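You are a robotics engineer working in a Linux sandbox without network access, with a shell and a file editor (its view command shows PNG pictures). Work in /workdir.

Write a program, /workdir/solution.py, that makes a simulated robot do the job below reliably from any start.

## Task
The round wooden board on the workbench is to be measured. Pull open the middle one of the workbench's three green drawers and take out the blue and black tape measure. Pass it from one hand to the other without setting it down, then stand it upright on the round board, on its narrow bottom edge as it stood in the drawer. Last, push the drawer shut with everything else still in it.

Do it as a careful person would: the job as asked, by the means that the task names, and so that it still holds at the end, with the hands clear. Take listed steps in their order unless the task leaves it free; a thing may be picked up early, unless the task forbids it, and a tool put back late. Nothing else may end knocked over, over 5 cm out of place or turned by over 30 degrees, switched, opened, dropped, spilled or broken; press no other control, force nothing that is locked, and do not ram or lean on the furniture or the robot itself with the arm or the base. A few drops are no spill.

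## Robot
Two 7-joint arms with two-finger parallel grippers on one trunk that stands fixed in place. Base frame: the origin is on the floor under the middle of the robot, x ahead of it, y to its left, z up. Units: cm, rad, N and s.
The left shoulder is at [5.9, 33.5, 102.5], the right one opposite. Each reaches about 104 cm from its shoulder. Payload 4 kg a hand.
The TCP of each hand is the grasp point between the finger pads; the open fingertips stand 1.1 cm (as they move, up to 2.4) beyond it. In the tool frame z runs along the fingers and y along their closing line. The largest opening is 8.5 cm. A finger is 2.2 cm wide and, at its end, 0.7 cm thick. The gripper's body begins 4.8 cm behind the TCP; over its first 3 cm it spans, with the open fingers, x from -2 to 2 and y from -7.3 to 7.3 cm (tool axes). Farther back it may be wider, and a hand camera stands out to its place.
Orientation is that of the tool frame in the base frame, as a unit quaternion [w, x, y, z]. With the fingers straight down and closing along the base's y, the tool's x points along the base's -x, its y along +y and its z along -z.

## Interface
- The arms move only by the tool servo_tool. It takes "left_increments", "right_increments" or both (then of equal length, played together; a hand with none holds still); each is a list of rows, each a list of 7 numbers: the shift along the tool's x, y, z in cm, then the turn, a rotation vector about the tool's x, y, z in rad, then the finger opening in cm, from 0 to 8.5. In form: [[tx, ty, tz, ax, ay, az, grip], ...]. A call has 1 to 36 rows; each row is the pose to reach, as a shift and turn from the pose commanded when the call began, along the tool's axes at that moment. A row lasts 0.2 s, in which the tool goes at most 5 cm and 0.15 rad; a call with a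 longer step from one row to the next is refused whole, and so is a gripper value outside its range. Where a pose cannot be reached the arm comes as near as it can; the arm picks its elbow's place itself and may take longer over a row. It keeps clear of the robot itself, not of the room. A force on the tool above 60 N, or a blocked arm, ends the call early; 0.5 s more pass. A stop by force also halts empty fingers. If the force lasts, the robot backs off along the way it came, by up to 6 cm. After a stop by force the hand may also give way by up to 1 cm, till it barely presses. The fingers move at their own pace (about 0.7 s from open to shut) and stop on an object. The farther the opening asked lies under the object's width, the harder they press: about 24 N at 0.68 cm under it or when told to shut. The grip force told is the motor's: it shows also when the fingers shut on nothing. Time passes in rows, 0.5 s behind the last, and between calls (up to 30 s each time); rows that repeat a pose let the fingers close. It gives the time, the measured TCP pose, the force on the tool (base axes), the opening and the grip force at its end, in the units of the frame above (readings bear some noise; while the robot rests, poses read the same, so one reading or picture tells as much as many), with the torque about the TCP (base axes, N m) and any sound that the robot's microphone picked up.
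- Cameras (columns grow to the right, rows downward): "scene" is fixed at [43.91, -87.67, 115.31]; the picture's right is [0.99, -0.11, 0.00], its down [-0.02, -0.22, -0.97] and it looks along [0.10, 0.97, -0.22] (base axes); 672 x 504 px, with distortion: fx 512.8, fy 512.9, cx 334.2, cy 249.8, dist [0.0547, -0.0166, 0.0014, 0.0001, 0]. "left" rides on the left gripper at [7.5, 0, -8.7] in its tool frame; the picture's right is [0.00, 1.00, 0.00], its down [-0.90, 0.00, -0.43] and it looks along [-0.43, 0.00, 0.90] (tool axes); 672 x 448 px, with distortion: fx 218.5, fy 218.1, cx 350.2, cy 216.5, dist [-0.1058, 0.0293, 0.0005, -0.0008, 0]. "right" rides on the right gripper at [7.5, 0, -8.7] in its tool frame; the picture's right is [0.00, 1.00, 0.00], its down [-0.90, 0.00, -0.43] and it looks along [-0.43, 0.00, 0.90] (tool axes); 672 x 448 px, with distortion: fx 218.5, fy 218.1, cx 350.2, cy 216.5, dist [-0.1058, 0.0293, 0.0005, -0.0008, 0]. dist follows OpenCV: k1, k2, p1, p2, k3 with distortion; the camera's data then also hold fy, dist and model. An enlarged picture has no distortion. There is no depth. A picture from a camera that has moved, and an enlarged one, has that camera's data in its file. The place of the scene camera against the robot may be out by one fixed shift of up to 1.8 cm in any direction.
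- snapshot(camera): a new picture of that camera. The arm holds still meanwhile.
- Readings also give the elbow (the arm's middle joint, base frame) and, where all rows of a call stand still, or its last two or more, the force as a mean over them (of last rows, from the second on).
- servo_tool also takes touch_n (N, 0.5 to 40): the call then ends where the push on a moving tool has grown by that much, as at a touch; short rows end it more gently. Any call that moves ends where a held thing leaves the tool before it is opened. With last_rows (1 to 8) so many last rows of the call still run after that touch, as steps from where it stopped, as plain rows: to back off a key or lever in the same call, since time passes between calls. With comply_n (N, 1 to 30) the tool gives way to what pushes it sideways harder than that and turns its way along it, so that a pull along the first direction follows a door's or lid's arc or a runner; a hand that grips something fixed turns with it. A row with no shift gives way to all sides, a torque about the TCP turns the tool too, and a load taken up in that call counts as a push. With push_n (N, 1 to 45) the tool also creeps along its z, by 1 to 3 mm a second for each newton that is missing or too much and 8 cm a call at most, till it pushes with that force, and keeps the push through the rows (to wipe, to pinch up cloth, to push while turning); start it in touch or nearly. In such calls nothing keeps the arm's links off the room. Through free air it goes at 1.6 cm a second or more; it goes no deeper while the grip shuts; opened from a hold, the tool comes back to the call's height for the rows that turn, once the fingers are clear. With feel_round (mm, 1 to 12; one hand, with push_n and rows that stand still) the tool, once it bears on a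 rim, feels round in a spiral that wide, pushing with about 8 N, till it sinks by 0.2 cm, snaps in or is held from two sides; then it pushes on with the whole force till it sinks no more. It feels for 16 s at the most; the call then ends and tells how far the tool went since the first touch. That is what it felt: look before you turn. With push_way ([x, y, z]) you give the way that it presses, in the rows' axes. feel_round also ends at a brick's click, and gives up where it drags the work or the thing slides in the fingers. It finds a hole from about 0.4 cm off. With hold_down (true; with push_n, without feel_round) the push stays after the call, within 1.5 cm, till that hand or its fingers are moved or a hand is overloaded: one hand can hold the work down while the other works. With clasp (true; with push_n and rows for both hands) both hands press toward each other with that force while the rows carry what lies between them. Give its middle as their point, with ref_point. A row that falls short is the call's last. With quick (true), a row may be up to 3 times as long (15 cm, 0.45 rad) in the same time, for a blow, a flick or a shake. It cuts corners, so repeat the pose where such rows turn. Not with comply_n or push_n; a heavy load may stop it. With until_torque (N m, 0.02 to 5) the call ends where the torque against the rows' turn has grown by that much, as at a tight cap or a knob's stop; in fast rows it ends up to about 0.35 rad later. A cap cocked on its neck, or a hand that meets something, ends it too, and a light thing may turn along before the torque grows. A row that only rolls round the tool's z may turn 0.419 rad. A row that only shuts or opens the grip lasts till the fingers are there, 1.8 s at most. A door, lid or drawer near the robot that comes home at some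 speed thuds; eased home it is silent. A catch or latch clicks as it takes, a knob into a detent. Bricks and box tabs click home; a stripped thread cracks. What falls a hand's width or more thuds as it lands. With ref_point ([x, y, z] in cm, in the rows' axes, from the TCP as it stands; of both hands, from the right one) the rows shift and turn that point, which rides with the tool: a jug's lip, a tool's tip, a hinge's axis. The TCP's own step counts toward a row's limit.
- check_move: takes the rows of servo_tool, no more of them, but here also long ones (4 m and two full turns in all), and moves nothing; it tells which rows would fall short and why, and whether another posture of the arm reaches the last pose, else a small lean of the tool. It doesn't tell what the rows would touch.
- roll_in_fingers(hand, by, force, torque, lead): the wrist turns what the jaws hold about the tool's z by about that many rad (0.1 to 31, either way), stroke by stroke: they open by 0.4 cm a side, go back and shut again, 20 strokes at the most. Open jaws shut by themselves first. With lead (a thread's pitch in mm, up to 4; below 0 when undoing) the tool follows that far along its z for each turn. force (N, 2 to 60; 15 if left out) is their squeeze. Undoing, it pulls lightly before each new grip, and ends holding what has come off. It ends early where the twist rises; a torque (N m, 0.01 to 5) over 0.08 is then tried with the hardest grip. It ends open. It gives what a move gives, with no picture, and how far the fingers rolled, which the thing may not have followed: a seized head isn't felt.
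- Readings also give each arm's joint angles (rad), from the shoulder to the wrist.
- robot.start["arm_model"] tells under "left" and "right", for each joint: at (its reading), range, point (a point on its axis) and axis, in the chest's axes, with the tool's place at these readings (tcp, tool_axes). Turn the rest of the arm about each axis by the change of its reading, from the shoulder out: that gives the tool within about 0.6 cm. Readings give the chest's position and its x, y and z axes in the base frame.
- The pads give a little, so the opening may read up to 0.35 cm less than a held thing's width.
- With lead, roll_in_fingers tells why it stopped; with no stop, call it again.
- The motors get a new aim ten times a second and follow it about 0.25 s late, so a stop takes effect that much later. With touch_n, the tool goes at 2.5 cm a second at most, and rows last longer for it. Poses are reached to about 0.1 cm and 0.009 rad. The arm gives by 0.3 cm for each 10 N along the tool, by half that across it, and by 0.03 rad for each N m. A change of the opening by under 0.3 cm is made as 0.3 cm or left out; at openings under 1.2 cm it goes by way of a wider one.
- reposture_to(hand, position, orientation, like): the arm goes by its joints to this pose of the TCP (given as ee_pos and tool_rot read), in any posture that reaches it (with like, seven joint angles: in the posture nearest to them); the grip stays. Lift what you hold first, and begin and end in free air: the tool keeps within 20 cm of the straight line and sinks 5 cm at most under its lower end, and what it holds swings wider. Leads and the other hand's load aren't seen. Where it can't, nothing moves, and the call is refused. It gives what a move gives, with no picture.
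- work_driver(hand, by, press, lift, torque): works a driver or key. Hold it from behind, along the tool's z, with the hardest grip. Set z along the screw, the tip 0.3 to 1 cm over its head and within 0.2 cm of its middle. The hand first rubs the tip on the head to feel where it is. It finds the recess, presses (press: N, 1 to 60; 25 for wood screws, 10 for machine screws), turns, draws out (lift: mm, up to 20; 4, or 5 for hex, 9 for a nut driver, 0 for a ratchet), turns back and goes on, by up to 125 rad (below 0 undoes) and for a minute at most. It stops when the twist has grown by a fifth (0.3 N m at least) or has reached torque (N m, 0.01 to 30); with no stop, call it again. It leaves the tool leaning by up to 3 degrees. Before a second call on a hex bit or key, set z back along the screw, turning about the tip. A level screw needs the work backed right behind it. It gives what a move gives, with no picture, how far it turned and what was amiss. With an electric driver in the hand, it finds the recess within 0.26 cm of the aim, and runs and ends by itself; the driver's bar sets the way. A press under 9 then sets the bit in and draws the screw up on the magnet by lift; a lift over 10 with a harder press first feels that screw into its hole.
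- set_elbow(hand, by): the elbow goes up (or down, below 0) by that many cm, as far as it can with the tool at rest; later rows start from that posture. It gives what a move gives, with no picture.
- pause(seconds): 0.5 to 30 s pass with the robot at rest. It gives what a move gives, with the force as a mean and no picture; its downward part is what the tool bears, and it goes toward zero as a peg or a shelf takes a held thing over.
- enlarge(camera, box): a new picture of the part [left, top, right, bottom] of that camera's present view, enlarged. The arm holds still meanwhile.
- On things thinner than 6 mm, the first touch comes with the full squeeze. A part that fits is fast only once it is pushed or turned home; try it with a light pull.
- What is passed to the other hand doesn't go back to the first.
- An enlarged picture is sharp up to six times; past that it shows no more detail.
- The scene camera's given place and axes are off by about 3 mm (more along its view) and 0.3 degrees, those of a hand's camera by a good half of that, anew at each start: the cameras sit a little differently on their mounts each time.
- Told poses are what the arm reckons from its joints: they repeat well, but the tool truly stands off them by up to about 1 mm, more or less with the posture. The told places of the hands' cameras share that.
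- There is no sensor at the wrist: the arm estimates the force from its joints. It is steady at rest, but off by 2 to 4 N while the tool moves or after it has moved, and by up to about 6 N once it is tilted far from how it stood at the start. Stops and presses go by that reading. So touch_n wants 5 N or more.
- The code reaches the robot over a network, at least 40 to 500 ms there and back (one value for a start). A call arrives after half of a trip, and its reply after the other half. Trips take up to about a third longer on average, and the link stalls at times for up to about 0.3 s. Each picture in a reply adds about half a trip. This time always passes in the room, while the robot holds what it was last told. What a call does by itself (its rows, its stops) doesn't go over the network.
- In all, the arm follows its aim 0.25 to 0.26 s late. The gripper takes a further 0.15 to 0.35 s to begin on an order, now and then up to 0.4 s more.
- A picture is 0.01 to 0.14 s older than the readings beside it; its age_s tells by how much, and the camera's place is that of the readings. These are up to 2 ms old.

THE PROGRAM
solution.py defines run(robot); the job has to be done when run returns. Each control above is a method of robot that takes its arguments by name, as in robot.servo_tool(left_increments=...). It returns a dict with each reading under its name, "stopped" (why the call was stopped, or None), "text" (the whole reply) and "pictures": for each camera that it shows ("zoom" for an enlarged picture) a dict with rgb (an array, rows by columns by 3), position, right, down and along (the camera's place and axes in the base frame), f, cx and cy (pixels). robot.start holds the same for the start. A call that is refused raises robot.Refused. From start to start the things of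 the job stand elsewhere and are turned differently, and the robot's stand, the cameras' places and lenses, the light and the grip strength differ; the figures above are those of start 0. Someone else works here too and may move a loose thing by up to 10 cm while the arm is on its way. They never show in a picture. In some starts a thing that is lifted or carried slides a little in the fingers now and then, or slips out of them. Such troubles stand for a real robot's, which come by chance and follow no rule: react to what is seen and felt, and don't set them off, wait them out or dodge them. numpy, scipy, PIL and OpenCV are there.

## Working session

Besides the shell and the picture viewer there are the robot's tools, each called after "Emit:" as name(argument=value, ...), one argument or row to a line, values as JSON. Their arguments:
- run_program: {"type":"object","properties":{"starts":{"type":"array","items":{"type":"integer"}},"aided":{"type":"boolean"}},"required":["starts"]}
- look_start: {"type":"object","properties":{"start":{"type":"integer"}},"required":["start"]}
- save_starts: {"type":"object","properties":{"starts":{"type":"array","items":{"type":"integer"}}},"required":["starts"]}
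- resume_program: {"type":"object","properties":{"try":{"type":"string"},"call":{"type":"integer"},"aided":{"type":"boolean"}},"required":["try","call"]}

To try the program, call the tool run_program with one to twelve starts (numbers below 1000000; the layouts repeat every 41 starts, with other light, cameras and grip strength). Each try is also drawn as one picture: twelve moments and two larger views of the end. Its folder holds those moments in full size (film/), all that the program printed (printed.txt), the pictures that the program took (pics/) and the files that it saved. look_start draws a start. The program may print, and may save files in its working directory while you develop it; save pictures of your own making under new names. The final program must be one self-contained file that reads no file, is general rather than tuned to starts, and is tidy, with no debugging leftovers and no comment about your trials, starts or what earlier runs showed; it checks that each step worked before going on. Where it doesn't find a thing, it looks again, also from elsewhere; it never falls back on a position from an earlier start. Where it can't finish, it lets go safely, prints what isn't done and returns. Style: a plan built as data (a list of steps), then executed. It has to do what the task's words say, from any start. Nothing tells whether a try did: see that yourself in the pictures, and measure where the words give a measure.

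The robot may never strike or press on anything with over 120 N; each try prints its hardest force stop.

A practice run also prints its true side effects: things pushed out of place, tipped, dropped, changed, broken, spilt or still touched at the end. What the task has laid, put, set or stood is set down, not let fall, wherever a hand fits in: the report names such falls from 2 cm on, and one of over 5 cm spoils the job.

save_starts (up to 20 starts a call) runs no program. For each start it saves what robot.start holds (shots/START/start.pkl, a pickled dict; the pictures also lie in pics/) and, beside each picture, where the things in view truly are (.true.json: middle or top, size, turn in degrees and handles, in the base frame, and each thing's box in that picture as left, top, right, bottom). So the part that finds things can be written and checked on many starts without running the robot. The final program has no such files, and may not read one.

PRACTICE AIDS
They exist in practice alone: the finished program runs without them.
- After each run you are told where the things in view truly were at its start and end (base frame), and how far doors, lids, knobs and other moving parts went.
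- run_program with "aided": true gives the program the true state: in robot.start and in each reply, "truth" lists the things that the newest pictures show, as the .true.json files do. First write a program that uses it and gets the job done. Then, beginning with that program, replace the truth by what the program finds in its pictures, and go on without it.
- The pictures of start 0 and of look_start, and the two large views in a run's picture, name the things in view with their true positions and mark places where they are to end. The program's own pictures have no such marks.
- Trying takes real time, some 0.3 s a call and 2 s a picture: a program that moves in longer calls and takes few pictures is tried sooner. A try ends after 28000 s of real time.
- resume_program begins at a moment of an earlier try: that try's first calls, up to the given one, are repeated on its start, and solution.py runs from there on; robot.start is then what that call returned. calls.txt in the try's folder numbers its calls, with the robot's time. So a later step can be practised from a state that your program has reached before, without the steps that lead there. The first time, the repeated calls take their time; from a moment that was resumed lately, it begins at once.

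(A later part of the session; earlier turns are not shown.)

```bash
cd /workdir && cat dev/d_body.py
```

```text
# ---------------------------------------------------------------- moving

FREE, CARRYING, CAREFUL = 3.5, 2.0, 0.8  # cm a row
WIDE_OPEN, MOST_ROWS = 8.5, 36
MARGIN = 0.15  # share of a comfortable distance that is kept from obstacles and from the joints' ends

Option = namedtuple("Option", "hand penalty poses detail", defaults=[None])
Route = namedtuple("Route", "cost option posture")


class Body:
    """The robot: its newest readings, its pictures, and moves that keep clear of the known obstacles."""

    def __init__(self, robot):
        self.robot, self.readings = robot, robot.start
        self.arms = {hand: Arm(robot.start, hand) for hand in HANDS}
        self.orders = dict.fromkeys(HANDS, WIDE_OPEN)
        self.aims = {hand: self.pose(hand) for hand in HANDS}
        self.obstacles = {"trunk": (np.eye(4), TRUNK)}
        self.wood = {}
        self.least_margin = MARGIN

    def pose(self, hand):
        axes = Rotation.from_quat(np.roll(self.readings[hand + "_tool_rot"], -1)).as_matrix()
        return pose(self.readings[hand + "_ee_pos"], axes)

    def joints(self, hand):
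        return np.array([self.readings[hand + "_joint angles"]], float)

    def opening(self, hand):
        return self.readings[hand + "_gripper_width"]

    def view(self, picture, camera):
        parts = [carry(self.pose(hand), part) for hand in HANDS
                 for part in fingers(round(self.opening(hand), 1)).parts + PALM.parts[:1]]
        return View(picture, camera, self.wood.get(camera)).hide(parts)

    def look(self, camera):
        return self.view(self.robot.snapshot(camera=camera)["pictures"][camera], camera)

    def look_closer(self, view, middle, radius):
        """An enlarged and newly exposed picture of a level circle; None if that is out of sight."""
        pixels = view.pixels(middle + np.insert(circle(radius, 24), 2, 0, axis=1))
        pixels = np.clip(pixels[np.isfinite(pixels[:, 0])], 0, view.clear.shape[::-1]).astype(int)
        if not len(pixels) or np.ptp(pixels, axis=0).min() < 60:
            return None
        box = [*pixels.min(0).tolist(), *pixels.max(0).tolist()]
        return self.view(self.robot.enlarge(camera=view.camera, box=box)["pictures"]["zoom"], view.camera)

    def servo(self, hand, rows, **more):
        rows = [[*map(float, row), float(self.orders[hand])] for row in rows]
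        self.readings = self.robot.servo_tool(**{hand + "_increments": rows}, **more)

    def grip(self, hand, opening):
        """Open or shut the fingers; gives the opening that they reach."""
        self.orders[hand] = opening
        self.servo(hand, np.zeros((4, 6)))
        return self.opening(hand)

    def probe(self, hand, goal, pace, **more):
        """Go straight toward a pose till something stops the hand; gives the distance that is left."""
        for _ in range(3):
            way = as_row(inv(self.aims[hand]) @ goal)
            count = int(max(np.linalg.norm(way[:3]) / pace, np.linalg.norm(way[3:]) / min(0.13, 0.06 * pace))) + 1
            self.servo(hand, np.outer(np.arange(1, count + 1)[:MOST_ROWS] / count, way), **more)
            self.aims[hand] = self.pose(hand)
            if self.readings["stopped"] or count <= MOST_ROWS:
                break
        left = gap(self.pose(hand), goal)[0]
        # Rows count from the commanded pose, and a loaded arm stays a little behind it.
        if np.linalg.norm(self.readings[hand + "_force"]) > 6 and left < 1.2 and not self.readings["stopped"]:
            self.aims[hand] = goal
        return left

    def move(self, hand, goal, pace=FREE):
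        if self.probe(hand, goal, pace) > 1.2 or gap(self.pose(hand), goal)[1] > 0.08:
            raise Failed(f"the {hand} hand did not get through: {self.readings['stopped'] or 'out of reach'}")

    def swing(self, hand, posture):
        """Go to a posture by the joints, in short stretches."""
        start = self.joints(hand)[0]
        for q in np.linspace(start, posture, int(np.abs(posture - start).max() / 1.3) + 2)[1:]:
            T = self.arms[hand].forward(q[None])[0][0]
            self.readings = self.robot.reposture_to(
                hand=hand, position=T[:3, 3].tolist(), like=q.tolist(),
                orientation=np.roll(Rotation.from_matrix(T[:3, :3]).as_quat(), 1).tolist())
            self.aims[hand] = self.pose(hand)
            if self.readings["stopped"] or np.abs(self.joints(hand) - q).max() > 0.4:
                raise Failed(f"the {hand} arm did not take the posture asked")

    def leaned_back(self, hand, T, degrees):
        """A tool pose with the wrist leaned toward the shoulder, which lengthens the reach."""
        across = unit(np.cross(T[:3, 3] - self.arms[hand].shoulder, Z))
        return pose(T[:3, 3], (turn(across, degrees) @ T)[:3, :3])

    def clearance(self, hand, q, with_hand=False, with_other=True):
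        """How far the arm in these postures is from the obstacles and from the other arm."""
        count = None if with_hand else ARM_BALLS
        balls = self.arms[hand].balls(q)[:, :count]
        room = [box_distance(carry(inv(frame), balls), boxes) for name, (frame, boxes) in self.obstacles.items()
                if with_hand or name != "drawer"]
        if with_other:
            others = self.arms[OTHER[hand]].balls(self.joints(OTHER[hand]))[0]
            room.append((cdist(balls.reshape(-1, 3), others) - BALL_RADII).min(1).reshape(len(q), -1) - 1)
        return (np.min(room, 0) - BALL_RADII[:count]).min(1)

    def strain(self, hand, q, **checks):
        """What postures cost for being near an obstacle, a joint's end or full stretch; infinite if too near."""
        arm = self.arms[hand]
        margins = np.array([self.clearance(hand, q, **checks) / 8, arm.slack(q) / 0.4, (np.abs(q[:, 3]) - 0.2) / 0.6])
        cost = (4 * ramp(margins, 1, 0) ** 2 + 15 * ramp(margins, MARGIN, 0)).sum(0)
        cost += ramp(np.abs(q[:, 5]), 0.4, 0) + ramp(arm.forward(q)[1][:, 3, 2], 125, 90)
        return np.where(margins.min(0) > self.least_margin, cost, np.inf)

    def comfort(self, hand, goal):
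        """The strain of the best posture for a pose, wherever the other arm may be."""
        q = self.arms[hand].postures(goal, (-50, -25, 0, 25, 50))
        return self.strain(hand, q, with_other=False).min() if len(q) else np.inf

    def trace(self, hand, q, starts, ends, **checks):
        """Follow straight ways as the servo would; gives the postures at their ends and the worst strain on each."""
        ways = as_row(inv(starts) @ ends)
        count = int((np.linalg.norm(ways.reshape(-1, 2, 3), axis=2) / (5, 0.2)).max()) + 1
        q, worst = q.copy(), np.zeros(len(q))
        for share in np.arange(1, count + 1) / count:
            live = np.isfinite(worst)
            if live.any():
                q[live], miss = self.arms[hand].approach(q[live], starts[live] @ from_rows(share * ways[live]), 2)
                strain = np.where(miss < 5e-3, self.strain(hand, q[live], **checks), np.inf)
                worst[live] = np.maximum(worst[live], strain)
        return q, worst

    def routes(self, hand, options, straight=False, shared=np.inf):
        """The ways to run through the options' poses, cheapest first.

        The first pose is in free air and is reached straight or by a swing of the joints. The other arm is taken to
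        stay where it is for so many of the poses as are shared.
        """
        if not options:
            return []
        poses, now = np.array([option.poses for option in options]), self.joints(hand)
        owners = np.arange(len(options))
        q, cost = self.trace(hand, now.repeat(len(options), 0), np.array([self.pose(hand)] * len(options)), poses[:, 0],
                             with_hand=not straight, with_other=shared > 0)
        if not straight:
            found = [self.arms[hand].postures(first) for first in poses[:, 0]]
            postures = np.vstack(found)
            swings = [self.strain(hand, now + share * (postures - now), with_hand=True, with_other=shared > 0)
                      for share in np.linspace(0.05, 1, 20) if len(postures)]
            owners = np.append(owners, np.repeat(owners, [len(each) for each in found]))
            q, cost = np.vstack([q, postures]), np.append(cost, np.max(swings, 0) + 1 if swings else [])
        cost = 0.3 * cost + 0.2 * np.abs(q - now).max(1) + np.array([option.penalty for option in options])[owners]
        kept = np.flatnonzero(np.isfinite(cost))
        ends, worst = q[kept], np.zeros(len(kept))
        for stretch in range(1, poses.shape[1]):
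            if not len(kept):
                return []
            ends, strain = self.trace(hand, ends, *poses[owners[kept], stretch - 1:stretch + 1].swapaxes(0, 1),
                                      with_other=shared > stretch)
            live = np.isfinite(strain)
            kept, ends, worst = kept[live], ends[live], np.maximum(worst, strain)[live]
        return sorted((Route(cost[k] + strain, options[owners[k]], q[k] if k >= len(options) else None)
                       for k, strain in zip(kept, worst)), key=lambda route: route.cost)

    def choose(self, options, **terms):
        """The routes of both hands through the options, cheapest first."""
        routes = [route for hand in HANDS
                  for route in self.routes(hand, [option for option in options if option.hand == hand], **terms)]
        if not routes:
            raise Blocked("no clear way for the arm")
        return sorted(routes, key=lambda route: route.cost)

    def begin(self, options, **terms):
        """Take a hand to the first pose of the option that suits it best; gives that option."""
        for skipped in (0, 3, 6):
            _, option, posture = self.choose(options, **terms)[:skipped + 1][-1]
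            with suppress(self.robot.Refused):
                if posture is None:
                    self.move(option.hand, option.poses[0])
                else:
                    self.swing(option.hand, posture)
                return option
        raise Blocked("the arm finds no way")

    def rise(self, hand):
        """Lift a hand straight up out of the drawer or off the bench."""
        for _ in range(4):
            if self.clearance(hand, self.joints(hand), with_hand=True, with_other=False)[0] > 1.5:
                return
            self.probe(hand, raised(self.pose(hand), 6), CARRYING)

    def make_way(self, hand, places):
        """Rest a hand high up on its own side, away from these places."""
        def crowding(point):
            return 8 * ramp(level_distance(places, point).min(), 45, 15)

        self.rise(hand)
        if self.pose(hand)[2, 3] > 100 and crowding(self.pose(hand)[:3, 3]) < 1:
            return
        shoulder = self.arms[hand].shoulder
        rests = [flat(*shoulder[:2], np.sign(shoulder[1]) * outward) @ aimed((38, 0, 110), -Z, camera_side)
                 for outward in range(-20, 101, 20) for camera_side in (X, Y, -X, -Y)]
        self.orders[hand] = WIDE_OPEN
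        self.begin([Option(hand, crowding(rest[:3, 3]), [rest]) for rest in rests])
```

```bash
cd /workdir && cat dev/e_job.py | sed -n 1,430p
```

```text
# ---------------------------------------------------------------- grips on the tape measure

Grasp = namedtuple("Grasp", "flaw hover entry opening width")

PAD = level_grid(np.linspace(-1, 1, 7), np.linspace(-1.3, FINGERTIP - 0.1, 12), 0).reshape(-1, 3)[:, [0, 2, 1]]
HOVER = 8
CARRY_HEIGHT = BOARD_TOP + TAPE_FOOT + 2.6  # low, so that a slip does little harm
OFF_BOARD = BOARD_RADIUS + 5
GIVING_TILTS, REACHING_TILTS = (0, 15, 30), (0, 15, 30, 45, 60)
STANDING_TILTS, TIPPING_TILTS = (0, -30, -60), (0, 15, -30)
STANDING_STYLES = [(0, tilt) for tilt in (30, 37, 45, 55, 65, 72, 80)]  # these leave the bottom edge free
LAYING_STYLES = list(product((0, 90, 180, 270), (80, 90, 100, 112, 125, 135, 143)))
REACH = 98


def cheapest(choices, count):
    """The best few of some (cost, choice) pairs."""
    return sorted(choices, key=lambda pair: pair[0])[:count]


def aloft(tape):
    return raised(tape, CARRY_HEIGHT - tape[2, 3])


def face_grip(x, z, tilt):
    """A grip on the two faces in the tape frame: from above, tilted toward +x, with the camera on that side."""
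    return pose((x, 0, z)) @ turn(Y, tilt) @ aimed((0, 0, 0), -Z, X)


def squaring(grip):
    """The turn of the tape frame about its z that brings the camera of a gripping hand to the +x side."""
    return turn(Z, -heading_of(grip[:3, 0]))


def squared(grip):
    return squaring(grip) @ grip


def holding(goal, hold):
    """The tool pose that puts a held tape measure at a goal; one that is not to lie is squared to the hand."""
    return goal @ (squared(inv(hold)) if goal[2, 2] > 0.5 else inv(hold))


def centred(hold):
    """How the tape measure sits in the tool frame once the closing fingers have set it straight between them."""
    axis = hold[:3, np.abs(hold[1, :3]).argmax()]
    straighten = Rotation.from_rotvec(np.cross(axis, Y * np.sign(axis[1]))).as_matrix()
    return pose(hold[:3, 3] * (1, 0, 1), straighten @ hold[:3, :3])


def pad_cover(grip):
    """The share of a finger pad that lies on the reel."""
    return ramp(np.linalg.norm(carry(grip, PAD)[:, [0, 2]], axis=1), REEL_RADIUS + 0.5, REEL_RADIUS - 0.3).mean()


def hand_points(opening):
    return np.vstack([fingers(round(opening, 1)).points, PALM.points])


def headroom(points, obstacles, margin):
    """How far points have to rise to be over all the boxes beside and below them."""
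    rise = 0.0
    for frame, boxes in obstacles:
        x, y, z = carry(inv(frame), points).T
        for low, high in boxes:
            over = (x > low[0] - margin) & (x < high[0] + margin) & (y > low[1] - margin) & (y < high[1] + margin)
            rise = max(rise, high[2] + margin - z[over].min(initial=np.inf))
    return rise


def from_above(tape, flaw, entry, opening, width):
    """The grasp that comes down square to the plane that the tape measure rests on."""
    axis = tape[:3, np.abs(tape[2, :3]).argmax()]
    return Grasp(flaw, pose(HOVER * axis * np.sign(axis[2])) @ entry, entry, opening, width)


def face_grasp(tape, about, tilt, lean, obstacles):
    """The best grasp on the faces of a standing tape measure for a hand that comes straight down, or None."""
    on_axis = carry(turn(Y, tilt), (2.6 if tilt > 0 else 1.8) * Z)[::2]
    spots = [(0.5, 2.6), (1.1, 2.6)] if tilt in GIVING_TILTS else [on_axis]
    gap_pairs = [(0.8, 0.8), (0.5, 0.5)] if lean else product((0.9, 0.5, 0.3, 0.1), repeat=2)
    grasps = []
    for (x, z), gaps, margin in product(spots, gap_pairs, (0.5, 0.25, 0.05)):
        opening, aside = TAPE_WIDTH + sum(gaps), (gaps[0] - gaps[1]) / 2
        entry = tape @ turn(Z, about) @ pose((0, aside, 2)) @ turn(X, lean) @ face_grip(x, z - 2, tilt)
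        rise = headroom(carry(entry, hand_points(opening)), obstacles, margin)
        cover = pad_cover(face_grip(x, z + rise, tilt))
        tightness = sum(0.15 / (room + 0.1) for room in (*gaps, margin)) + abs(aside) + abs(lean) / 4
        if cover > 0.1:
            flaw = 8 * ramp(cover, 0.5, 0) ** 2 + tightness + 0.6 * (0.5 - x) * (tilt in GIVING_TILTS)
            grasps.append(from_above(tape, flaw, raised(entry, rise), opening, TAPE_WIDTH))
    return min(grasps, key=lambda grasp: grasp.flaw, default=None)


def edge_grasps(tape, styles, obstacles):
    """Grasps on two opposite edges of the tape measure, each style being a roll about its y and a tilt."""
    for (roll, tilt), about in product(styles, (90, -90)):
        spot, width = ((0, 0, 0), TAPE_HEIGHT) if roll % 180 else ((0.12, 0, -1), TAPE_LENGTH)
        entry = tape @ pose(spot) @ turn(Y, roll) @ turn(Z, about) @ face_grip(-0.6, 0, -tilt)
        rise = headroom(carry(entry, hand_points(WIDE_OPEN)), obstacles, 0.2) if entry[2, 2] < -0.55 else np.inf
        if rise < 1.6:
            yield from_above(tape, 1.5 + rise + abs(abs(tilt - 90) - 25) / 20, raised(entry, rise), WIDE_OPEN, width)


def leeway(poses, opening, obstacles):
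    """How near a hand comes to the obstacles at any of these poses."""
    points = carry(np.array(poses), hand_points(opening)[::2])
    return min(box_distance(carry(inv(frame), points), boxes).min() for frame, boxes in obstacles)


def sliding_grasps(tape, shift, obstacles):
    """Grasps on the front and the back of a standing tape measure, by which it can be slid along on its support."""
    for about, tilt, aside, z in product((90, -90), (0, -4, 4, -8, 8, -13, 13, -20, 20), (0, -0.6, 0.6), (1.5, 2.0)):
        entry = tape @ pose((0.12, aside, 0)) @ turn(Y, tilt) @ turn(Z, about) @ face_grip(0, z, 0)
        way = [backed(T, back) for T in (entry, shift @ entry) for back in range(0, 13, 2)]
        room = leeway(way, WIDE_OPEN, obstacles)
        if room > 0.15:
            flaw = 0.5 / room + abs(tilt) / 15 + abs(aside) + z
            yield Grasp(flaw, backed(entry, 12), entry, WIDE_OPEN, TAPE_LENGTH - 0.2)


def nudges(place, target, spin, obstacles):
    """Costs, poses and openings for fingertips that slide a lying tape measure to a target, then turn it there.

    Spread over its middle they can turn it by the spin asked; close together near its edge they need less room.
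    """
    styles = [(4.6, 0, 1), (4.6, 0, 0.5), (1.5, 0, 0), (1.5, 1.8, 0)]
    toward = turn(Z, heading_of(target - place))[:3, 0]
    for heading, lean, (opening, ahead, share) in product(range(0, 360, 30), (0, 25, 50), styles):
        tips = backed(face_grip(0, TAPE_WIDTH / 2, -lean), FINGERTIP)
        stops = [(place, 0), *((target, part * share * spin) for part in (0, 0.5, 1))]
        poses = [flat(*(point + ahead * toward)[:2], heading + angle, place[2]) @ tips for point, angle in stops]
        if leeway(poses, opening, obstacles) > 0.3:
            yield lean / 25 + ahead + (1 - share) * (1 + abs(spin) / 15), poses, opening


def side_grip(held_by):
    """The second hand's grip in the tape frame: from -x, clear of the first hand and of the board to come; or None."""
    first, second = fingers(TAPE_WIDTH + 1.6), hand_points(6.0)[::2]
    spots = product(np.arange(-4.2, -1.1, 0.3), np.arange(-1.5, 0.7, 0.3), (54, 60, 66, 72))
    grips = sorted((face_grip(x, z, -tilt) for x, z, tilt in spots), key=lambda grip: grip[2, 2] - pad_cover(grip))
    for room, grip in product((0.6, 0.25), grips):
        points = carry(grip, second)
        if pad_cover(grip) > room / 2 + 0.05 and points[:, 2].min() > room - TAPE_FOOT:
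            points = carry(inv(held_by), np.vstack([points, carry(grip, fingers(TAPE_WIDTH).points)]))
            if first.distance(points).min() > room and PALM.distance(points).min() > 2 * room:
                return grip
    return None


# ---------------------------------------------------------------- the job

class Job:
    """What is known of the room, and the steps that change it. A step that failed can be called again."""

    def __init__(self, robot):
        self.body = Body(robot)
        self.first_views = [self.body.view(robot.start["pictures"][camera], camera) for camera in (*HANDS, "scene")]
        self.bench = self.drawer = self.board = self.tape = None
        self.giver = self.taker = self.meeting = None
        self.rolled = False  # it stands on a wrong edge, and self.tape is then an upright pose in its place
        self.hold = None  # the tape measure's pose in the tool frame of the hand that has it
        self.way_back = {}  # for the hand that last picked it up, its grasp and the pose in free air over that
        self.tries = dict.fromkeys(HANDS, 0)  # how often a hand found no way to the tape measure

    # ------------------------------------------------------------ knowing where things are

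    def pulled(self):
        return -(inv(self.bench) @ self.drawer)[0, 3]

    def put_drawer(self, frame):
        self.drawer = frame
        self.body.obstacles["drawer"] = (frame, [DRAWER_BULK])

    def drawer_middle(self):
        return carry(self.drawer, (20, 0, DRAWER_FLOOR + 3))

    def supports(self, point):
        """The planes, as poses under a point, that a thing there may rest on; at the board's rim it may lean."""
        x, y, _ = carry(inv(self.bench), point)
        outside = level_distance(point, self.board) - BOARD_RADIUS
        levels = {BOARD_TOP: outside < 2,
                  BENCH_TOP: outside > 0 and x > BENCH_EDGE and -44 < y < 55,
                  DRAWER_FLOOR: 4 - self.pulled() < x < BENCH_EDGE and abs(y) < 18}
        rim = flat(*self.board[:2], heading_of(point - self.board), BOARD_TOP) @ pose(BOARD_RADIUS * X)
        leaning = [rim @ turn(Y, 20) @ pose(outside * X)] if -2 < outside < 5 else []
        return [pose((*point[:2], level)) for level, there in levels.items() if there] + leaning

    def lies(self):
        return self.tape is not None and not is_upright(self.tape)

    def holds(self, hand):
        """Whether a hand has the tape measure; shut fingers are given time to close."""
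        return hand is not None and self.body.orders[hand] == 0 and self.body.grip(hand, 0) > TAPE_WIDTH - 0.6

    def look_at(self, hands, target, distance, aside=0):
        """Bring a hand's camera to bear on a point; gives that hand and its view."""
        options = []
        for hand, heading, pitch in product(hands, (0, -30, 30), (90, 70, 50)):
            tool = turn(Z, heading_of(self.bench[:3, 0]) + aside + heading) @ turn(Y, pitch) @ aimed((0, 0, 0), X, -Z)
            tool[:3, 3] = target - carry(tool @ CAMERA, distance * Z)
            options.append(Option(hand, abs(heading) / 30 + (90 - pitch) / 15, [tool]))
        for hand in hands:
            self.body.rise(hand)
        hand = self.body.begin(options).hand
        if self.body.orders[hand] != WIDE_OPEN:
            self.body.grip(hand, WIDE_OPEN)
        return hand, self.body.look(hand)

    def see_drawer(self, view, span):
        frame = fit_marks([view], self.drawer, DRAWER_MARKS, span, 1)
        seen = marks_show([view], frame, DRAWER_MARKS) > 0.35
        if seen:
            self.put_drawer(frame)
        return seen

    def see_board(self, view, least_share, about=None):
        """Look for the board where it was, or anywhere about a point; enlarging helps where the wood is overexposed."""
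        near = self.board if about is None else None
        board = sight_board(view, self.bench, least_share, near)
        if board is None:
            view = self.body.look_closer(view, near if about is None else about, 20)
            board = view and sight_board(view, self.bench, least_share, near)
        if board is not None:
            self.board = board
        return board is not None

    def see_tape(self, view, expected=None):
        view.hide(carry(self.drawer, list(product(*zip(*box)))) for box in DRAWER_RIMS)
        tape = sight_tape(view, self.supports, RESTING if self.hold is None else RESTING + ROLLED, expected)
        self.rolled = tape is not None and is_rolled(tape)
        self.tape = aimed(tape[:3, 3], Z, np.cross(tape[:3, 1], Z)) if self.rolled else tape
        return tape is not None

    def see_hold(self, hand, views):
        """Measure how the tape measure sits in a hand; gives how far that is from what was thought (cm, rad)."""
        before, self.hold = self.hold, fit_held(views, self.body.pose(hand), self.hold)
        return gap(before, self.hold)

    def find_bench(self):
        views = self.first_views
        for about in (0, 25, -50, None):
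            bench = sight_bench(views)
            if bench is not None:
                bench = fit_marks(views[:2], bench, BENCH_MARKS, 1.5, 18)
                shown = [marks_show(views[:2], bench, rows) > 0.2 for rows in HANDLE_MARKS]
                if shown[0] and any(shown[1:]):
                    self.bench = bench
                    self.body.wood = {hand: bench_warmth(view, bench) for hand, view in zip(HANDS, views)}
                    self.body.obstacles["bench"] = (bench, BENCH + BENCH_CLUTTER + NEIGHBOURS)
                    return self.put_drawer(bench)
            if about is not None:
                for hand in HANDS:
                    self.body.probe(hand, raised(self.body.pose(hand), 2) @ turn(Z, about) @ turn(Y, -6), FREE)
                views = [self.body.look(camera) for camera in (*HANDS, "scene")]
        raise Failed("the workbench with its three drawers is not to be seen")

    def find_board(self, hands=HANDS):
        looks = [(hands, (36, -12)), *product(zip(hands), ((25, -8), (40, 25), (40, -35)))]
        for lookers, (x, y) in looks:
            target = carry(self.bench, (x, y, BENCH_TOP))
            with suppress(Blocked):
                if self.see_board(self.look_at(lookers, target, 48)[1], 0.5, target):
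                    return
        raise Failed("the round board is not to be seen")

    def find_tape(self, hands, near):
        """Look for the tape measure: near a point, then in the drawer from three sides, then over the bench."""
        places = [] if near is None else [(carry(plane, 3 * Z), 0) for plane in self.supports(near)[:1]]
        places += [(self.drawer_middle(), aside) for aside in (0, 40, -40)]
        places += [(carry(self.bench, (x, y, BENCH_TOP)), 0) for x in (18, 38) for y in (0, -30, 30)]
        for place, aside in places:
            with suppress(Blocked):
                view = self.look_at(hands, place, 33, aside)[1]
                self.see_board(view, 0.4)
                if self.see_tape(view, near):
                    return
        raise Failed("the tape measure is not to be seen")

    # ------------------------------------------------------------ the drawer

    def handle_grip(self, pulled, pitch, camera_side, slant):
        level = aimed((0, 0, 0), X, camera_side * Y)
        return backed(self.bench @ pose((-pulled, 0, HANDLE_HEIGHT)) @ turn(Y, pitch) @ level @ turn(Y, slant), 0.5)

    def off_handle(self, grip):
        """A pose in free air over the handle, farther back where the bench is near."""
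        inward = (inv(self.bench) @ grip)[0, 3]
        return raised(pose(-np.interp(inward, (-20, 0), (0, 7)) * self.bench[:3, 0]) @ backed(grip, 4.5), 9)

    def sliding(self, first, middle, last):
        to, fro = ([self.off_handle(grip), backed(grip, 4.5), grip] for grip in (first, last))
        return [*to, middle, *fro[::-1]]

    def handle_options(self, end, penalty=0.0):
        """Ways to move the drawer by its handle; the hand is pitched down less near the bench's overhanging top."""
        options = []
        stops = (self.pulled(), np.clip(8, *sorted((self.pulled(), end))), end)
        for hand, pitch, side, slant in product(HANDS, (45, 58), (1, -1), (0, -18, 18)):
            grips = [self.handle_grip(stop, np.interp(stop, (8, 20), (35, pitch)), side, slant) for stop in stops]
            if box_distance(carry(np.array(grips), hand_points(3.4)), TRUNK).min() > 2.5:
                options.append(Option(hand, penalty + abs(slant) / 25, self.sliding(*grips), end))
        return options

    def panel_options(self, end, penalty=0.0):
        """Ways to move the open drawer by the top of its front, for where the handle is too near the trunk."""
        options = []
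        for hand, y, side in product(HANDS, (0, -8, 8), (1, -1)):
            grips = [self.bench @ aimed((PANEL_MIDDLE - stop, y, PANEL_TOP + 0.4), -Z, side * Y)
                     for stop in np.linspace(self.pulled(), end, 3)]
            options.append(Option(hand, penalty + abs(y) / 16, self.sliding(*grips), end))
        return options

    def widest(self):
        """How far the drawer may come out and stay clear of the trunk."""
        return max(end for end in range(31) if box_distance(
            carry(self.bench @ pose((-end, 0, 0)), DRAWER_FRONT), TRUNK).min() > 1.5)

    def slide_drawer(self, options):
        """Take hold of the drawer, draw or ease it to where the best option ends and let go; gives the hand."""
        body, start, inward = self.body, self.drawer, self.bench[:3, 0]
        hand, _, (_, before, first, middle, last, _, _), end = body.begin(options)
        body.orders[hand] = 3.4
        body.move(hand, before, CARRYING)
        gripped = body.probe(hand, first, 0.5, touch_n=10) < 0.8 and 0.5 < body.grip(hand, 0) < 2.2
        if gripped:
            for goal in (middle, last if end else pose(-1.2 * inward) @ last):
                if body.probe(hand, goal, 1.0) > 1.5:
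                    break
            else:
                if not end:
                    body.probe(hand, pose(1.6 * inward) @ last, 0.065, touch_n=14)
            self.put_drawer(start @ pose(((body.pose(hand) - first)[:3, 3] @ inward, 0, 0)))
            gripped = body.opening(hand) > 0.5
        body.grip(hand, 3.2)
        released = body.pose(hand)
        body.probe(hand, backed(released, 4.5), CAREFUL)
        body.probe(hand, self.off_handle(released), FREE)
        if not gripped:
            span = 2 + abs(self.pulled() + (inv(self.bench) @ start)[0, 3])
            self.put_drawer(fit_marks([body.look(hand)], self.drawer, HANDLE_MARKS[0], span, 1))
            raise Failed("the fingers missed or lost the drawer")
        return hand

    def look_into_drawer(self, hand):
        self.body.make_way(OTHER[hand], [self.drawer_middle()])
        for aside, span in ((0, 1.5), (30, 30), (-30, 30)):
            view = self.look_at([hand], self.drawer_middle(), 33, aside)[1]
            if self.see_drawer(view, span):
                break
        if self.pulled() < 19:
            raise Failed("the drawer is not open")
        self.see_tape(view)

    def open_drawer(self):
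        options = []
        for end in range(self.widest(), 20, -1):
            if len(options) < 60:
                options += self.handle_options(end, (30 - end) / 3)
        self.look_into_drawer(self.slide_drawer(options))

    def open_wider(self):
        """Draw the drawer out farther if the tape measure is near or under the bench's top."""
        x, _, z = (0, 0, 0) if self.tape is None else carry(inv(self.bench), self.tape[:3, 3])
        if x > -7 and z < PANEL_TOP and self.pulled() < self.widest() - 2:
            with suppress(Blocked):
                self.look_into_drawer(self.slide_drawer(self.panel_options(self.widest())))

    def shut_drawer(self):
        for _ in range(2):
            self.slide_drawer(self.handle_options(0) + (self.panel_options(16, 4) if self.pulled() > 19 else []))
            if self.pulled() < 0.7:
                return
        raise Failed("the drawer is not shut")

    # ------------------------------------------------------------ picking up and setting down

    def standing_poses(self, hand, spot, asides=(0, -15, 15, -30, 30, -45, 45)):
        """Poses for the tape measure upright on a spot, its +x turned away from this hand's shoulder."""
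        shoulder = self.body.arms[hand].shoulder
        short = np.clip(level_distance(spot, shoulder) - (REACH - 3), 0, 5)
        middle = flat(*spot[:2], heading_of(spot - shoulder), spot[2] + TAPE_FOOT) @ pose(-short * X)
        return [middle @ turn(Z, aside) for aside in asides]

    def ways_to(self, hand, tape, spot, short_by):
        """Pairs of poses for the tape measure: aloft on its way to a spot, that far short of it, and standing on it."""
        back = (tape[:3, 3] - spot) * (1, 1, 0)
        back *= short_by / max(np.linalg.norm(back), short_by, 1)
        return [(aloft(pose(back) @ stand), stand) for stand in self.standing_poses(hand, spot)]

    def free_spots(self, near):
        """Places on the bare strip along the bench's front edge, the nearest first."""
        spots = carry(self.bench, [(8, y, BENCH_TOP) for y in range(-25, 46, 10)])
        spots = spots[level_distance(spots, self.board) > BOARD_RADIUS + 7]
        return spots[level_distance(spots, near).argsort()]

    def walls(self):
        board = [(flat(*self.board[:2], heading), [BOARD_STRIP]) for heading in range(0, 180, 30)]
        return [(self.bench, BENCH[:1]), (self.drawer, DRAWER_RIMS), *board]

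    def face_grasps(self, tilts):
        styles = product((0, 180), tilts, (0, -5, 5, -10, 10)) if is_upright(self.tape) else []
        obstacles = [*self.walls(), (self.drawer, [DRAWER_CONTENTS])]
        return list(filter(None, (face_grasp(self.tape, *style, obstacles) for style in styles)))

    def edge_grasps(self, styles=STANDING_STYLES):
        return list(edge_grasps(self.tape, styles, [*self.walls(), (self.drawer, [FOLDING_RULE])]))

    def grip_tape(self, hand, find_grasps, ways_on):
        """Close a hand on the tape measure, after a last look at it from close by.

        ways_on(grasp, lifted) gives the options that may follow a grasp. Gives the grasp, a pose in free air over it
        and the detail of the chosen option.
        """
        body, expected, rolled, options = self.body, self.tape, self.rolled, []
        grasps = sorted(find_grasps(), key=lambda grasp: grasp.flaw + body.comfort(hand, grasp.hover))
        for grasp, back in product(grasps[:6], (0, 25)):
            rise = max(CARRY_HEIGHT - expected[2, 3] - (grasp.hover - grasp.entry)[2, 3], 1)
            lifted = body.leaned_back(hand, raised(grasp.hover, rise), back)
            options += [Option(hand, cost + grasp.flaw + back / 25, [lifted, grasp.hover, grasp.entry, *poses], detail)
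                        for cost, poses, detail in ways_on(grasp, lifted)]
        _, _, (lifted, hover, planned, *_), detail = body.begin(options)
        body.orders[hand] = WIDE_OPEN
        body.move(hand, hover)
        seen = self.see_tape(body.look(hand), expected[:3, 3])
        grasps = [grasp for grasp in (find_grasps() if seen else []) if np.all(gap(grasp.entry, planned) < (2.5, 0.35))]
        if not grasps or is_upright(self.tape) != is_upright(expected) or self.rolled != rolled:
            body.move(hand, lifted)
```

```bash
cd /workdir && cat dev/e_job.py | sed -n 430,840p
```

```text
            body.move(hand, lifted)
            raise Moved("the tape measure is not where it was seen")
        grasp = min(grasps, key=lambda grasp: grasp.flaw + 8 * gap(grasp.entry, planned)[1])
        body.orders[hand] = grasp.opening
        body.move(hand, grasp.hover, CAREFUL)
        body.move(hand, pose((grasp.hover + grasp.entry)[:3, 3] / 2, grasp.entry[:3, :3]), CAREFUL)
        tape, self.tape = self.tape, None
        if body.probe(hand, grasp.entry, 0.3, touch_n=8) > 0.5 or abs(body.grip(hand, 0) - grasp.width) > 0.6:
            self.back_out(hand, grasp, lifted)
            raise Failed("the fingers missed the tape measure")
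        self.hold, self.way_back = centred(inv(grasp.entry) @ tape), {hand: (grasp, lifted)}
        return grasp, lifted, detail

    def back_out(self, hand, grasp, lifted):
        self.body.grip(hand, grasp.opening)
        self.body.move(hand, grasp.hover, CAREFUL)
        self.body.move(hand, lifted)

    def put_back(self, hand, grasp, lifted):
        """Return the tape measure to where a hand picked it up."""
        self.carry(hand, lifted)
        self.carry(hand, grasp.hover, CAREFUL)
        self.body.probe(hand, grasp.entry, 0.25, touch_n=8)
        self.back_out(hand, grasp, lifted)

    def pick_up(self, hand, find_grasps, goals):
        """Lift the tape measure with a grip that suits one of the (cost, pose) goals; gives that goal's pose."""
        def ways_on(grasp, lifted):
            hold = centred(inv(grasp.entry) @ self.tape)
            lifted = raised(lifted, climb_needed - (lifted - grasp.entry)[2, 3])
            best = sorted(goals, key=lambda pair: pair[0] + min(self.body.comfort(hand, holding(pair[1], hold)), 20))
            for (cost, goal), spin in product(best[:7], (0,) if grasp.width == TAPE_WIDTH else (0, 110, -110)):
                spun = pose(lifted[:3, 3], (turn(Z, spin) @ lifted)[:3, :3])
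                end = holding(goal, hold)
                poses = [raised(grasp.entry, min(climb_needed, HOVER)), lifted, spun, end, backed(end, 9)]
                yield cost + abs(spin) / 200, poses, (lifted, spun, goal)

        climb_needed = CARRY_HEIGHT - self.tape[2, 3]
        grasp, _, turns = self.grip_tape(hand, find_grasps, ways_on)
        self.carry(hand, raised(grasp.entry, min(climb_needed, HOVER)), CAREFUL)
        for T in turns[:2]:
            if np.any(gap(self.body.pose(hand), T) > (0.7, 0.1)):
                self.carry(hand, T)
        return turns[2]

    def make_room(self, hand):
        """Slide the standing tape measure off the drawer's walls where a finger has no room; tells whether it did."""
        body = self.body
        x, y, z = carry(inv(self.drawer), self.tape[:3, 3])
        way = np.clip((x, y), (10, -11), (np.inf, 11)) - (x, y)
        flaw = min((grasp.flaw for grasp in self.face_grasps(GIVING_TILTS)), default=np.inf)
        if z > PANEL_TOP or np.linalg.norm(way) < 0.8 or flaw + self.tries[hand] < 3:
            return False
        shift = pose(self.drawer[:3, :2] @ way)
        try:
            grasp, lifted, _ = self.grip_tape(hand, lambda: sliding_grasps(self.tape, shift, self.walls()),
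                                              lambda grasp, _: [(0, [shift @ grasp.entry, shift @ grasp.hover], None)])
        except Blocked:
            return False
        body.probe(hand, shift @ grasp.entry, 0.2, touch_n=12)
        self.tape = body.pose(hand) @ self.hold
        body.grip(hand, WIDE_OPEN)
        body.move(hand, backed(body.pose(hand), 12), CAREFUL)
        self.see_tape(body.look(hand), self.tape[:3, 3])
        body.move(hand, lifted)
        return True

    def nudge(self, hand):
        """With the fingertips, slide a lying tape measure into the open and turn an edge of it toward this hand."""
        body, place = self.body, self.tape[:3, 3]
        _, y, z = carry(inv(self.drawer), place)
        if z < PANEL_TOP:
            target, facing = carry(self.drawer, (13.7, np.clip(y, -6.5, 6.5), z)), self.drawer[:3, 0]
        else:
            on_board = level_distance(place, self.board) < BOARD_RADIUS - 2
            target = self.board if on_board else self.free_spots(place)[0]
            facing = unit(body.arms[hand].shoulder - target)
            target = target + 4 * on_board * facing
        spin = (heading_of(facing) - heading_of(self.tape[:3, 2]) + 45) % 90 - 45
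        over = max(CARRY_HEIGHT - z, HOVER)
        options = [Option(hand, cost, [raised(poses[0], over), *poses, raised(poses[-1], over)], opening)
                   for cost, poses, opening in nudges(place, target, spin, self.walls())]
        _, _, (_, first, *way, _), body.orders[hand] = body.begin(options)
        body.move(hand, raised(first, 2.5), CAREFUL)
        self.tape = None
        if body.probe(hand, raised(first, -1.5), 0.12, touch_n=6) > 0.3:
            for goal in way:
                body.probe(hand, raised(goal, (body.pose(hand) - goal)[2, 3]), CAREFUL, push_n=10,
                           push_way=(-body.pose(hand)[2, :3]).tolist())
        body.probe(hand, raised(body.pose(hand), over), CARRYING)
        self.find_tape([hand], target)

    def lay_afresh(self, hand):
        """Lay a lying tape measure on the bare bench with its top more toward this hand, which can then stand it up."""
        body, place, goals = self.body, self.tape[:3, 3], []
        shoulder = body.arms[hand].shoulder
        for spot, aside in product(self.free_spots(place)[:4], range(-120, 121, 40)):
            facing = heading_of(shoulder - spot) + aside
            goal = flat(*spot[:2], facing + 90, CARRY_HEIGHT) @ turn(X, 90) @ turn(Z, 180 * (self.tape[2, 1] < 0))
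            goals.append((abs(aside) / 12 + level_distance(spot, shoulder) / 5, goal))
        try:
            self.put_at(hand, self.pick_up(hand, lambda: self.edge_grasps(LAYING_STYLES), goals))
        except Blocked:
            self.nudge(hand)

    def put_at(self, hand, over):
        self.carry(hand, holding(over, self.hold))
        self.set_down(hand, over)

    def carry(self, hand, goal, pace=CARRYING):
        """Move a hand that has the tape measure, and make sure that it keeps it."""
        for _ in range(3):
            arrived = self.body.probe(hand, goal, pace) < 1.2 and not self.body.readings["stopped"]
            if not (arrived and self.body.opening(hand) > TAPE_WIDTH - 0.6 or self.holds(hand)):
                raise Failed(f"the tape measure slipped from the {hand} hand")
            if arrived:
                return
        raise Failed(f"the {hand} hand did not get through with the tape measure")

    def bring(self, hand, spot, short_by=0):
        """Carry the tape measure upright to over a spot, or so far short of it and facing it; gives its pose there."""
        grip = squared(inv(self.hold))
        options = [Option(hand, level_distance(carry(over, short_by * X), spot) / 10, [over @ grip, stand @ grip], over)
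                   for over, stand in self.ways_to(hand, self.body.pose(hand) @ self.hold, spot, short_by)]
        over = self.body.choose(options, straight=True)[0].option.detail
        self.carry(hand, over @ grip)
        return over

    def set_down(self, hand, over):
        """Set the tape measure straight at a pose aloft, lower it till it is borne, let go and look at it."""
        body = self.body
        start = holding(over, self.hold)
        start[2, 3] = body.pose(hand)[2, 3]
        self.carry(hand, start, CAREFUL)
        left = body.probe(hand, raised(start, -8), 0.12, touch_n=6)
        if left > 7:  # The force reading may jump as the arm sets off.
            left = body.probe(hand, raised(start, -8), 0.12, touch_n=6)
        if not self.holds(hand) or left < 0.3:
            body.probe(hand, start, CAREFUL)
            raise Failed("the tape measure did not come to rest where it should")
        body.grip(hand, min(body.opening(hand) + 2.8, WIDE_OPEN))
        body.probe(hand, backed(body.pose(hand), 6), CAREFUL)
        body.orders[hand] = WIDE_OPEN
        body.probe(hand, raised(backed(body.pose(hand), 6), 6), FREE)
        view = body.look(hand)
        self.see_board(view, 0.4)
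        if not self.see_tape(view, over[:3, 3]):
            self.find_tape([hand], over[:3, 3])

    # ------------------------------------------------------------ the tape measure's way to the board

    def meetings(self):
        """The best poses of the tape measure for the pass, low over the bench, each with its cost for the taker."""
        body, side = self.body, 1 if self.giver == "left" else -1
        give, take = face_grip(1, 2.6, 10), face_grip(-2.1, -0.6, -66)
        places = []
        for y, heading, lean in product(range(-48, 49, 12), (15, 40, 65, 90), (0, 22, 44)):
            point = carry(self.bench, (10, y, CARRY_HEIGHT))
            place = pose(point) @ turn(Z, side * heading) @ turn(X, -side * lean)
            cost = body.comfort(self.giver, place @ give) + lean / 60 + (90 - heading) / 60
            if np.isfinite(cost) and level_distance(point, self.board) > OFF_BOARD:
                cost += (level_distance(point, self.tape[:3, 3]) + level_distance(point, self.board)) / 50
                places.append((cost + body.comfort(self.taker, place @ take), place))
        places, stands = cheapest(places, 14), self.standing_poses(self.taker, self.board)[1:5]
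        options = [Option(self.taker, cost, [backed(place @ take, 13), place @ take, aloft(stand) @ take], index)
                   for index, (cost, place) in enumerate(places) for stand in stands]
        costs = {route.option.detail: route.cost for route in body.routes(self.taker, options, shared=0)[::-1]}
        return cheapest([(cost, places[index][1]) for index, cost in costs.items()], 6)

    def choose_hands(self):
        """The giver is near the tape measure and not often blocked; the taker reaches the board."""
        def distance(hand, point):
            return level_distance(point, self.body.arms[hand].shoulder)

        self.giver = min(HANDS, key=lambda hand: (distance(OTHER[hand], self.board) > REACH, self.tries[hand] + max(
            distance(hand, self.tape[:3, 3]) / 72, distance(OTHER[hand], self.board) / 97)))
        self.taker = OTHER[self.giver]

    def last_place(self, hand):
        """Where the tape measure was last had or seen."""
        return None if hand is None or self.hold is None else self.body.pose(hand)[:3, 3]

    def spare_stands(self, hand, near, asides):
        """Poses for the tape measure upright on the bare bench, each with a cost for its distance from a point."""
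        return [(level_distance(spot, near) / 30, stand)
                for spot in self.free_spots(near)[:4] for stand in self.standing_poses(hand, spot, asides)]

    def put_aside(self, hand):
        """Stand what a hand has on the bare bench or, if that is out of reach, back where it came from."""
        body, tool = self.body, self.body.pose(hand)
        self.carry(hand, raised(tool, max(0, CARRY_HEIGHT - (tool @ self.hold)[2, 3])))
        body.make_way(OTHER[hand], [tool[:3, 3]])
        options = []
        for cost, stand in self.spare_stands(hand, tool[:3, 3], range(-180, 180, 30)):
            grip = holding(stand, self.hold)
            options.append(Option(hand, cost, [holding(aloft(stand), self.hold), grip, backed(grip, 12)], aloft(stand)))
        if hand in self.way_back and not body.routes(hand, options, straight=True):
            self.put_back(hand, *self.way_back[hand])
        else:
            self.put_at(hand, body.choose(options, straight=True)[0].option.detail)

    def stand_afresh(self, hand, next_hand):
        """Stand a fallen tape measure on the bare bench, so that the next hand can take it by its faces."""
        grips = [raised(turn(Z, about) @ face_grip(1, 2.6, tilt), HOVER) for about in (90, -90) for tilt in (15, 45)]
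        goals = [(cost + min(self.body.comfort(next_hand, stand @ grip) for grip in grips), aloft(stand))
                 for cost, stand in self.spare_stands(hand, self.tape[:3, 3], range(-90, 91, 30))]
        self.put_at(hand, self.pick_up(hand, self.edge_grasps, goals))

    def tip_over(self, hand):
        """Lean a tape measure that stands on a wrong edge down onto the bare bench, from where it can be stood up."""
        goals = [(cost, aloft(stand) @ turn(X, lean)) for lean in (40, -40)
                 for cost, stand in self.spare_stands(hand, self.tape[:3, 3], range(-90, 91, 30))]
        self.put_at(hand, self.pick_up(hand, lambda: self.face_grasps(TIPPING_TILTS), goals))

    def nearer_hand(self):
        """The hand that is better placed for the edges of the tape measure."""
        def effort(hand):
            strain = min([20, *(self.body.comfort(hand, grasp.hover) for grasp in self.edge_grasps())])
            return strain + level_distance(self.tape[:3, 3], self.body.arms[hand].shoulder) / 10

        return min(HANDS, key=effort)

    def take_tape(self):
        body, trouble = self.body, Failed("the tape measure could not be gripped")
        for _ in range(7):
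            if self.holds(self.giver):
                self.put_aside(self.giver)
            if self.tape is None:
                if self.giver:
                    body.make_way(self.taker, [body.pose(self.giver)[:3, 3]])
                try:
                    self.find_tape([self.giver] if self.giver else HANDS, self.last_place(self.giver))
                finally:
                    self.open_wider()
                continue
            self.choose_hands()
            giver, on_bench = self.giver, self.tape[2, 3] > BENCH_TOP
            fallen = self.lies() or on_bench and self.tries[giver] % 2
            if fallen or self.rolled:
                self.giver = self.nearer_hand()
                self.taker = OTHER[self.giver]
            try:
                body.make_way(self.taker, [self.tape[:3, 3], carry(self.bench, (10, 0, 0))])
                if fallen:
                    self.stand_afresh(self.giver, giver)
                    self.tries[giver] = 0
                elif self.make_room(self.giver):
                    continue
                elif self.rolled:
                    self.tip_over(self.giver)
                else:
                    tilts = REACHING_TILTS if on_bench else GIVING_TILTS
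                    self.meeting = self.pick_up(giver, lambda: self.face_grasps(tilts), self.meetings())
                    return
            except Blocked as blocked:
                self.tries[giver] += 1
                trouble = blocked
                if self.lies():
                    self.lay_afresh(self.giver)
            except Moved:
                continue
        raise trouble

    def pass_tape(self):
        body = self.body
        if not self.holds(self.taker):
            if not self.holds(self.giver):
                self.take_tape()
            self.meet()
        body.grip(self.giver, TAPE_WIDTH + 1.6)
        passed = body.opening(self.taker) > TAPE_WIDTH - 0.6
        body.probe(self.giver, backed(body.pose(self.giver), 9), CARRYING)
        if not passed:
            raise Failed("the second hand did not keep the tape measure")

    def second_grip(self):
        """The taker's grip on the tape measure as the giver has it; without room for one the giver starts afresh."""
        grip = side_grip(squared(inv(self.hold)))
        if grip is None:
            self.put_aside(self.giver)
            raise Failed("there was no room for the second hand on the tape measure")
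        return grip

    def meet(self):
        """Hold the tape measure out and close the second hand on it."""
        body, giver, taker = self.body, self.giver, self.taker
        self.carry(giver, holding(self.meeting, self.hold))
        grip = self.second_grip()
        body.orders[taker] = WIDE_OPEN
        body.begin([Option(taker, 0, [backed(self.meeting @ grip, 13), self.meeting @ grip, short @ grip, stand @ grip])
                    for short, stand in self.ways_to(taker, self.meeting, self.board, OFF_BOARD)], shared=2)
        for _ in range(2):
            if np.all(self.see_hold(giver, [body.look(taker), body.look(giver)]) < (0.8, 0.15)):
                break
            self.carry(giver, holding(self.meeting, self.hold), CAREFUL)
        if not self.holds(giver):
            raise Failed(f"the tape measure slipped from the {giver} hand")
        tape = body.pose(giver) @ self.hold
        take = tape @ inv(squaring(inv(self.hold))) @ self.second_grip()
        body.orders[taker] = 6.0
        body.move(taker, backed(take, 6), CARRYING)
        if body.probe(taker, take, 0.4, touch_n=8) > 0.6 or abs(body.grip(taker, 0) - TAPE_WIDTH) > 0.5:
            body.grip(taker, 6.0)
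            body.probe(taker, backed(take, 13), CARRYING)
            raise Failed("the second hand missed the tape measure")
        self.hold = inv(body.pose(taker)) @ tape

    def on_board(self):
        return not (self.lies() or self.rolled) and level_distance(self.tape[:3, 3], self.board) < BOARD_RADIUS - 4

    def stand_tape(self):
        body, hand = self.body, self.taker
        body.make_way(self.giver, [self.board, body.pose(hand)[:3, 3]])
        for _ in range(7):
            if self.holds(hand):
                self.set_down(hand, self.aim_at_board())
            if self.tape is None:
                self.find_tape([hand], self.last_place(hand))
            if self.on_board():
                return
            try:
                if self.rolled:
                    self.tip_over(hand)
                elif self.lies():
                    self.stand_afresh(hand, hand)
                else:
                    self.pick_up(hand, lambda: self.face_grasps(STANDING_TILTS) + self.edge_grasps(),
                                 [(0, aloft(stand)) for stand in self.standing_poses(hand, self.board)])
            except Moved:
                continue
            except Blocked:
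                if not self.lies():
                    raise
                self.lay_afresh(hand)
        raise Failed("the tape measure does not stand on the board")

    def aim_at_board(self):
        """Bring the tape measure over the middle of the board as it lies now; gives the pose to set it down from."""
        body, hand = self.body, self.taker
        over = self.bring(hand, self.board, OFF_BOARD)
        view, tool = body.look(hand), body.pose(hand)
        seen = self.see_board(view, 0.15)
        sunk = CARRY_HEIGHT - (tool @ fit_held([view], tool, self.hold))[2, 3]
        if sunk > 1:  # Lift it clear of the rim; to the hand's own camera a slide looks shorter than it is.
            self.hold = inv(tool) @ raised(tool @ self.hold, -min(1.5 * sunk, CARRY_HEIGHT - TAPE_FOOT - BENCH_TOP))
            self.carry(hand, holding(over, self.hold), CAREFUL)
        if not seen:
            with suppress(Failed):
                self.find_board([self.giver])
            body.make_way(self.giver, [self.board, tool[:3, 3]])
        for _ in range(2):
            over = self.bring(hand, self.board)
            view = body.look(hand)
            self.see_board(view, 0.04)
            if level_distance(self.board, over[:3, 3]) < 2.5:
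                break
        self.see_hold(hand, [view])
        return over

    def clear_hands(self):
        for hand in HANDS:
            self.body.make_way(hand, [self.board, self.drawer[:3, 3]])

    def let_go(self):
        """Put down whatever is still held."""
        for hand in HANDS:
            if self.holds(hand):
                if self.holds(OTHER[hand]):
                    self.body.grip(hand, TAPE_WIDTH + 1.6)
                    self.body.probe(hand, backed(self.body.pose(hand), 9), CARRYING)
                else:
                    self.put_aside(hand)


PLAN = [
    ("find the workbench", Job.find_bench),
    ("find the round board", Job.find_board),
    ("pull the middle drawer open", Job.open_drawer),
    ("open it as far as is needed", Job.open_wider),
    ("take the tape measure out", Job.take_tape),
    ("pass it to the other hand", Job.pass_tape),
    ("stand it on the round board", Job.stand_tape),
    ("move the hands away", Job.clear_hands),
    ("push the drawer shut", Job.shut_drawer),
    ("clear the hands", Job.clear_hands),
]
ATTEMPTS = 6


def run(robot):
    job = Job(robot)
    for number, (name, step) in enumerate(PLAN):
        job.body.least_margin = MARGIN
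        for _ in range(ATTEMPTS):
            try:
                step(job)
                break
            except (Failed, robot.Refused) as trouble:
                print(f"{name}: {trouble}")
                if isinstance(trouble, Blocked):
                    job.body.least_margin /= 3
        else:
            with suppress(Failed, robot.Refused):
                job.let_go()
            print("Not done:", "; ".join(name for name, _ in PLAN[number:]))
            return
    print("Done.")
```

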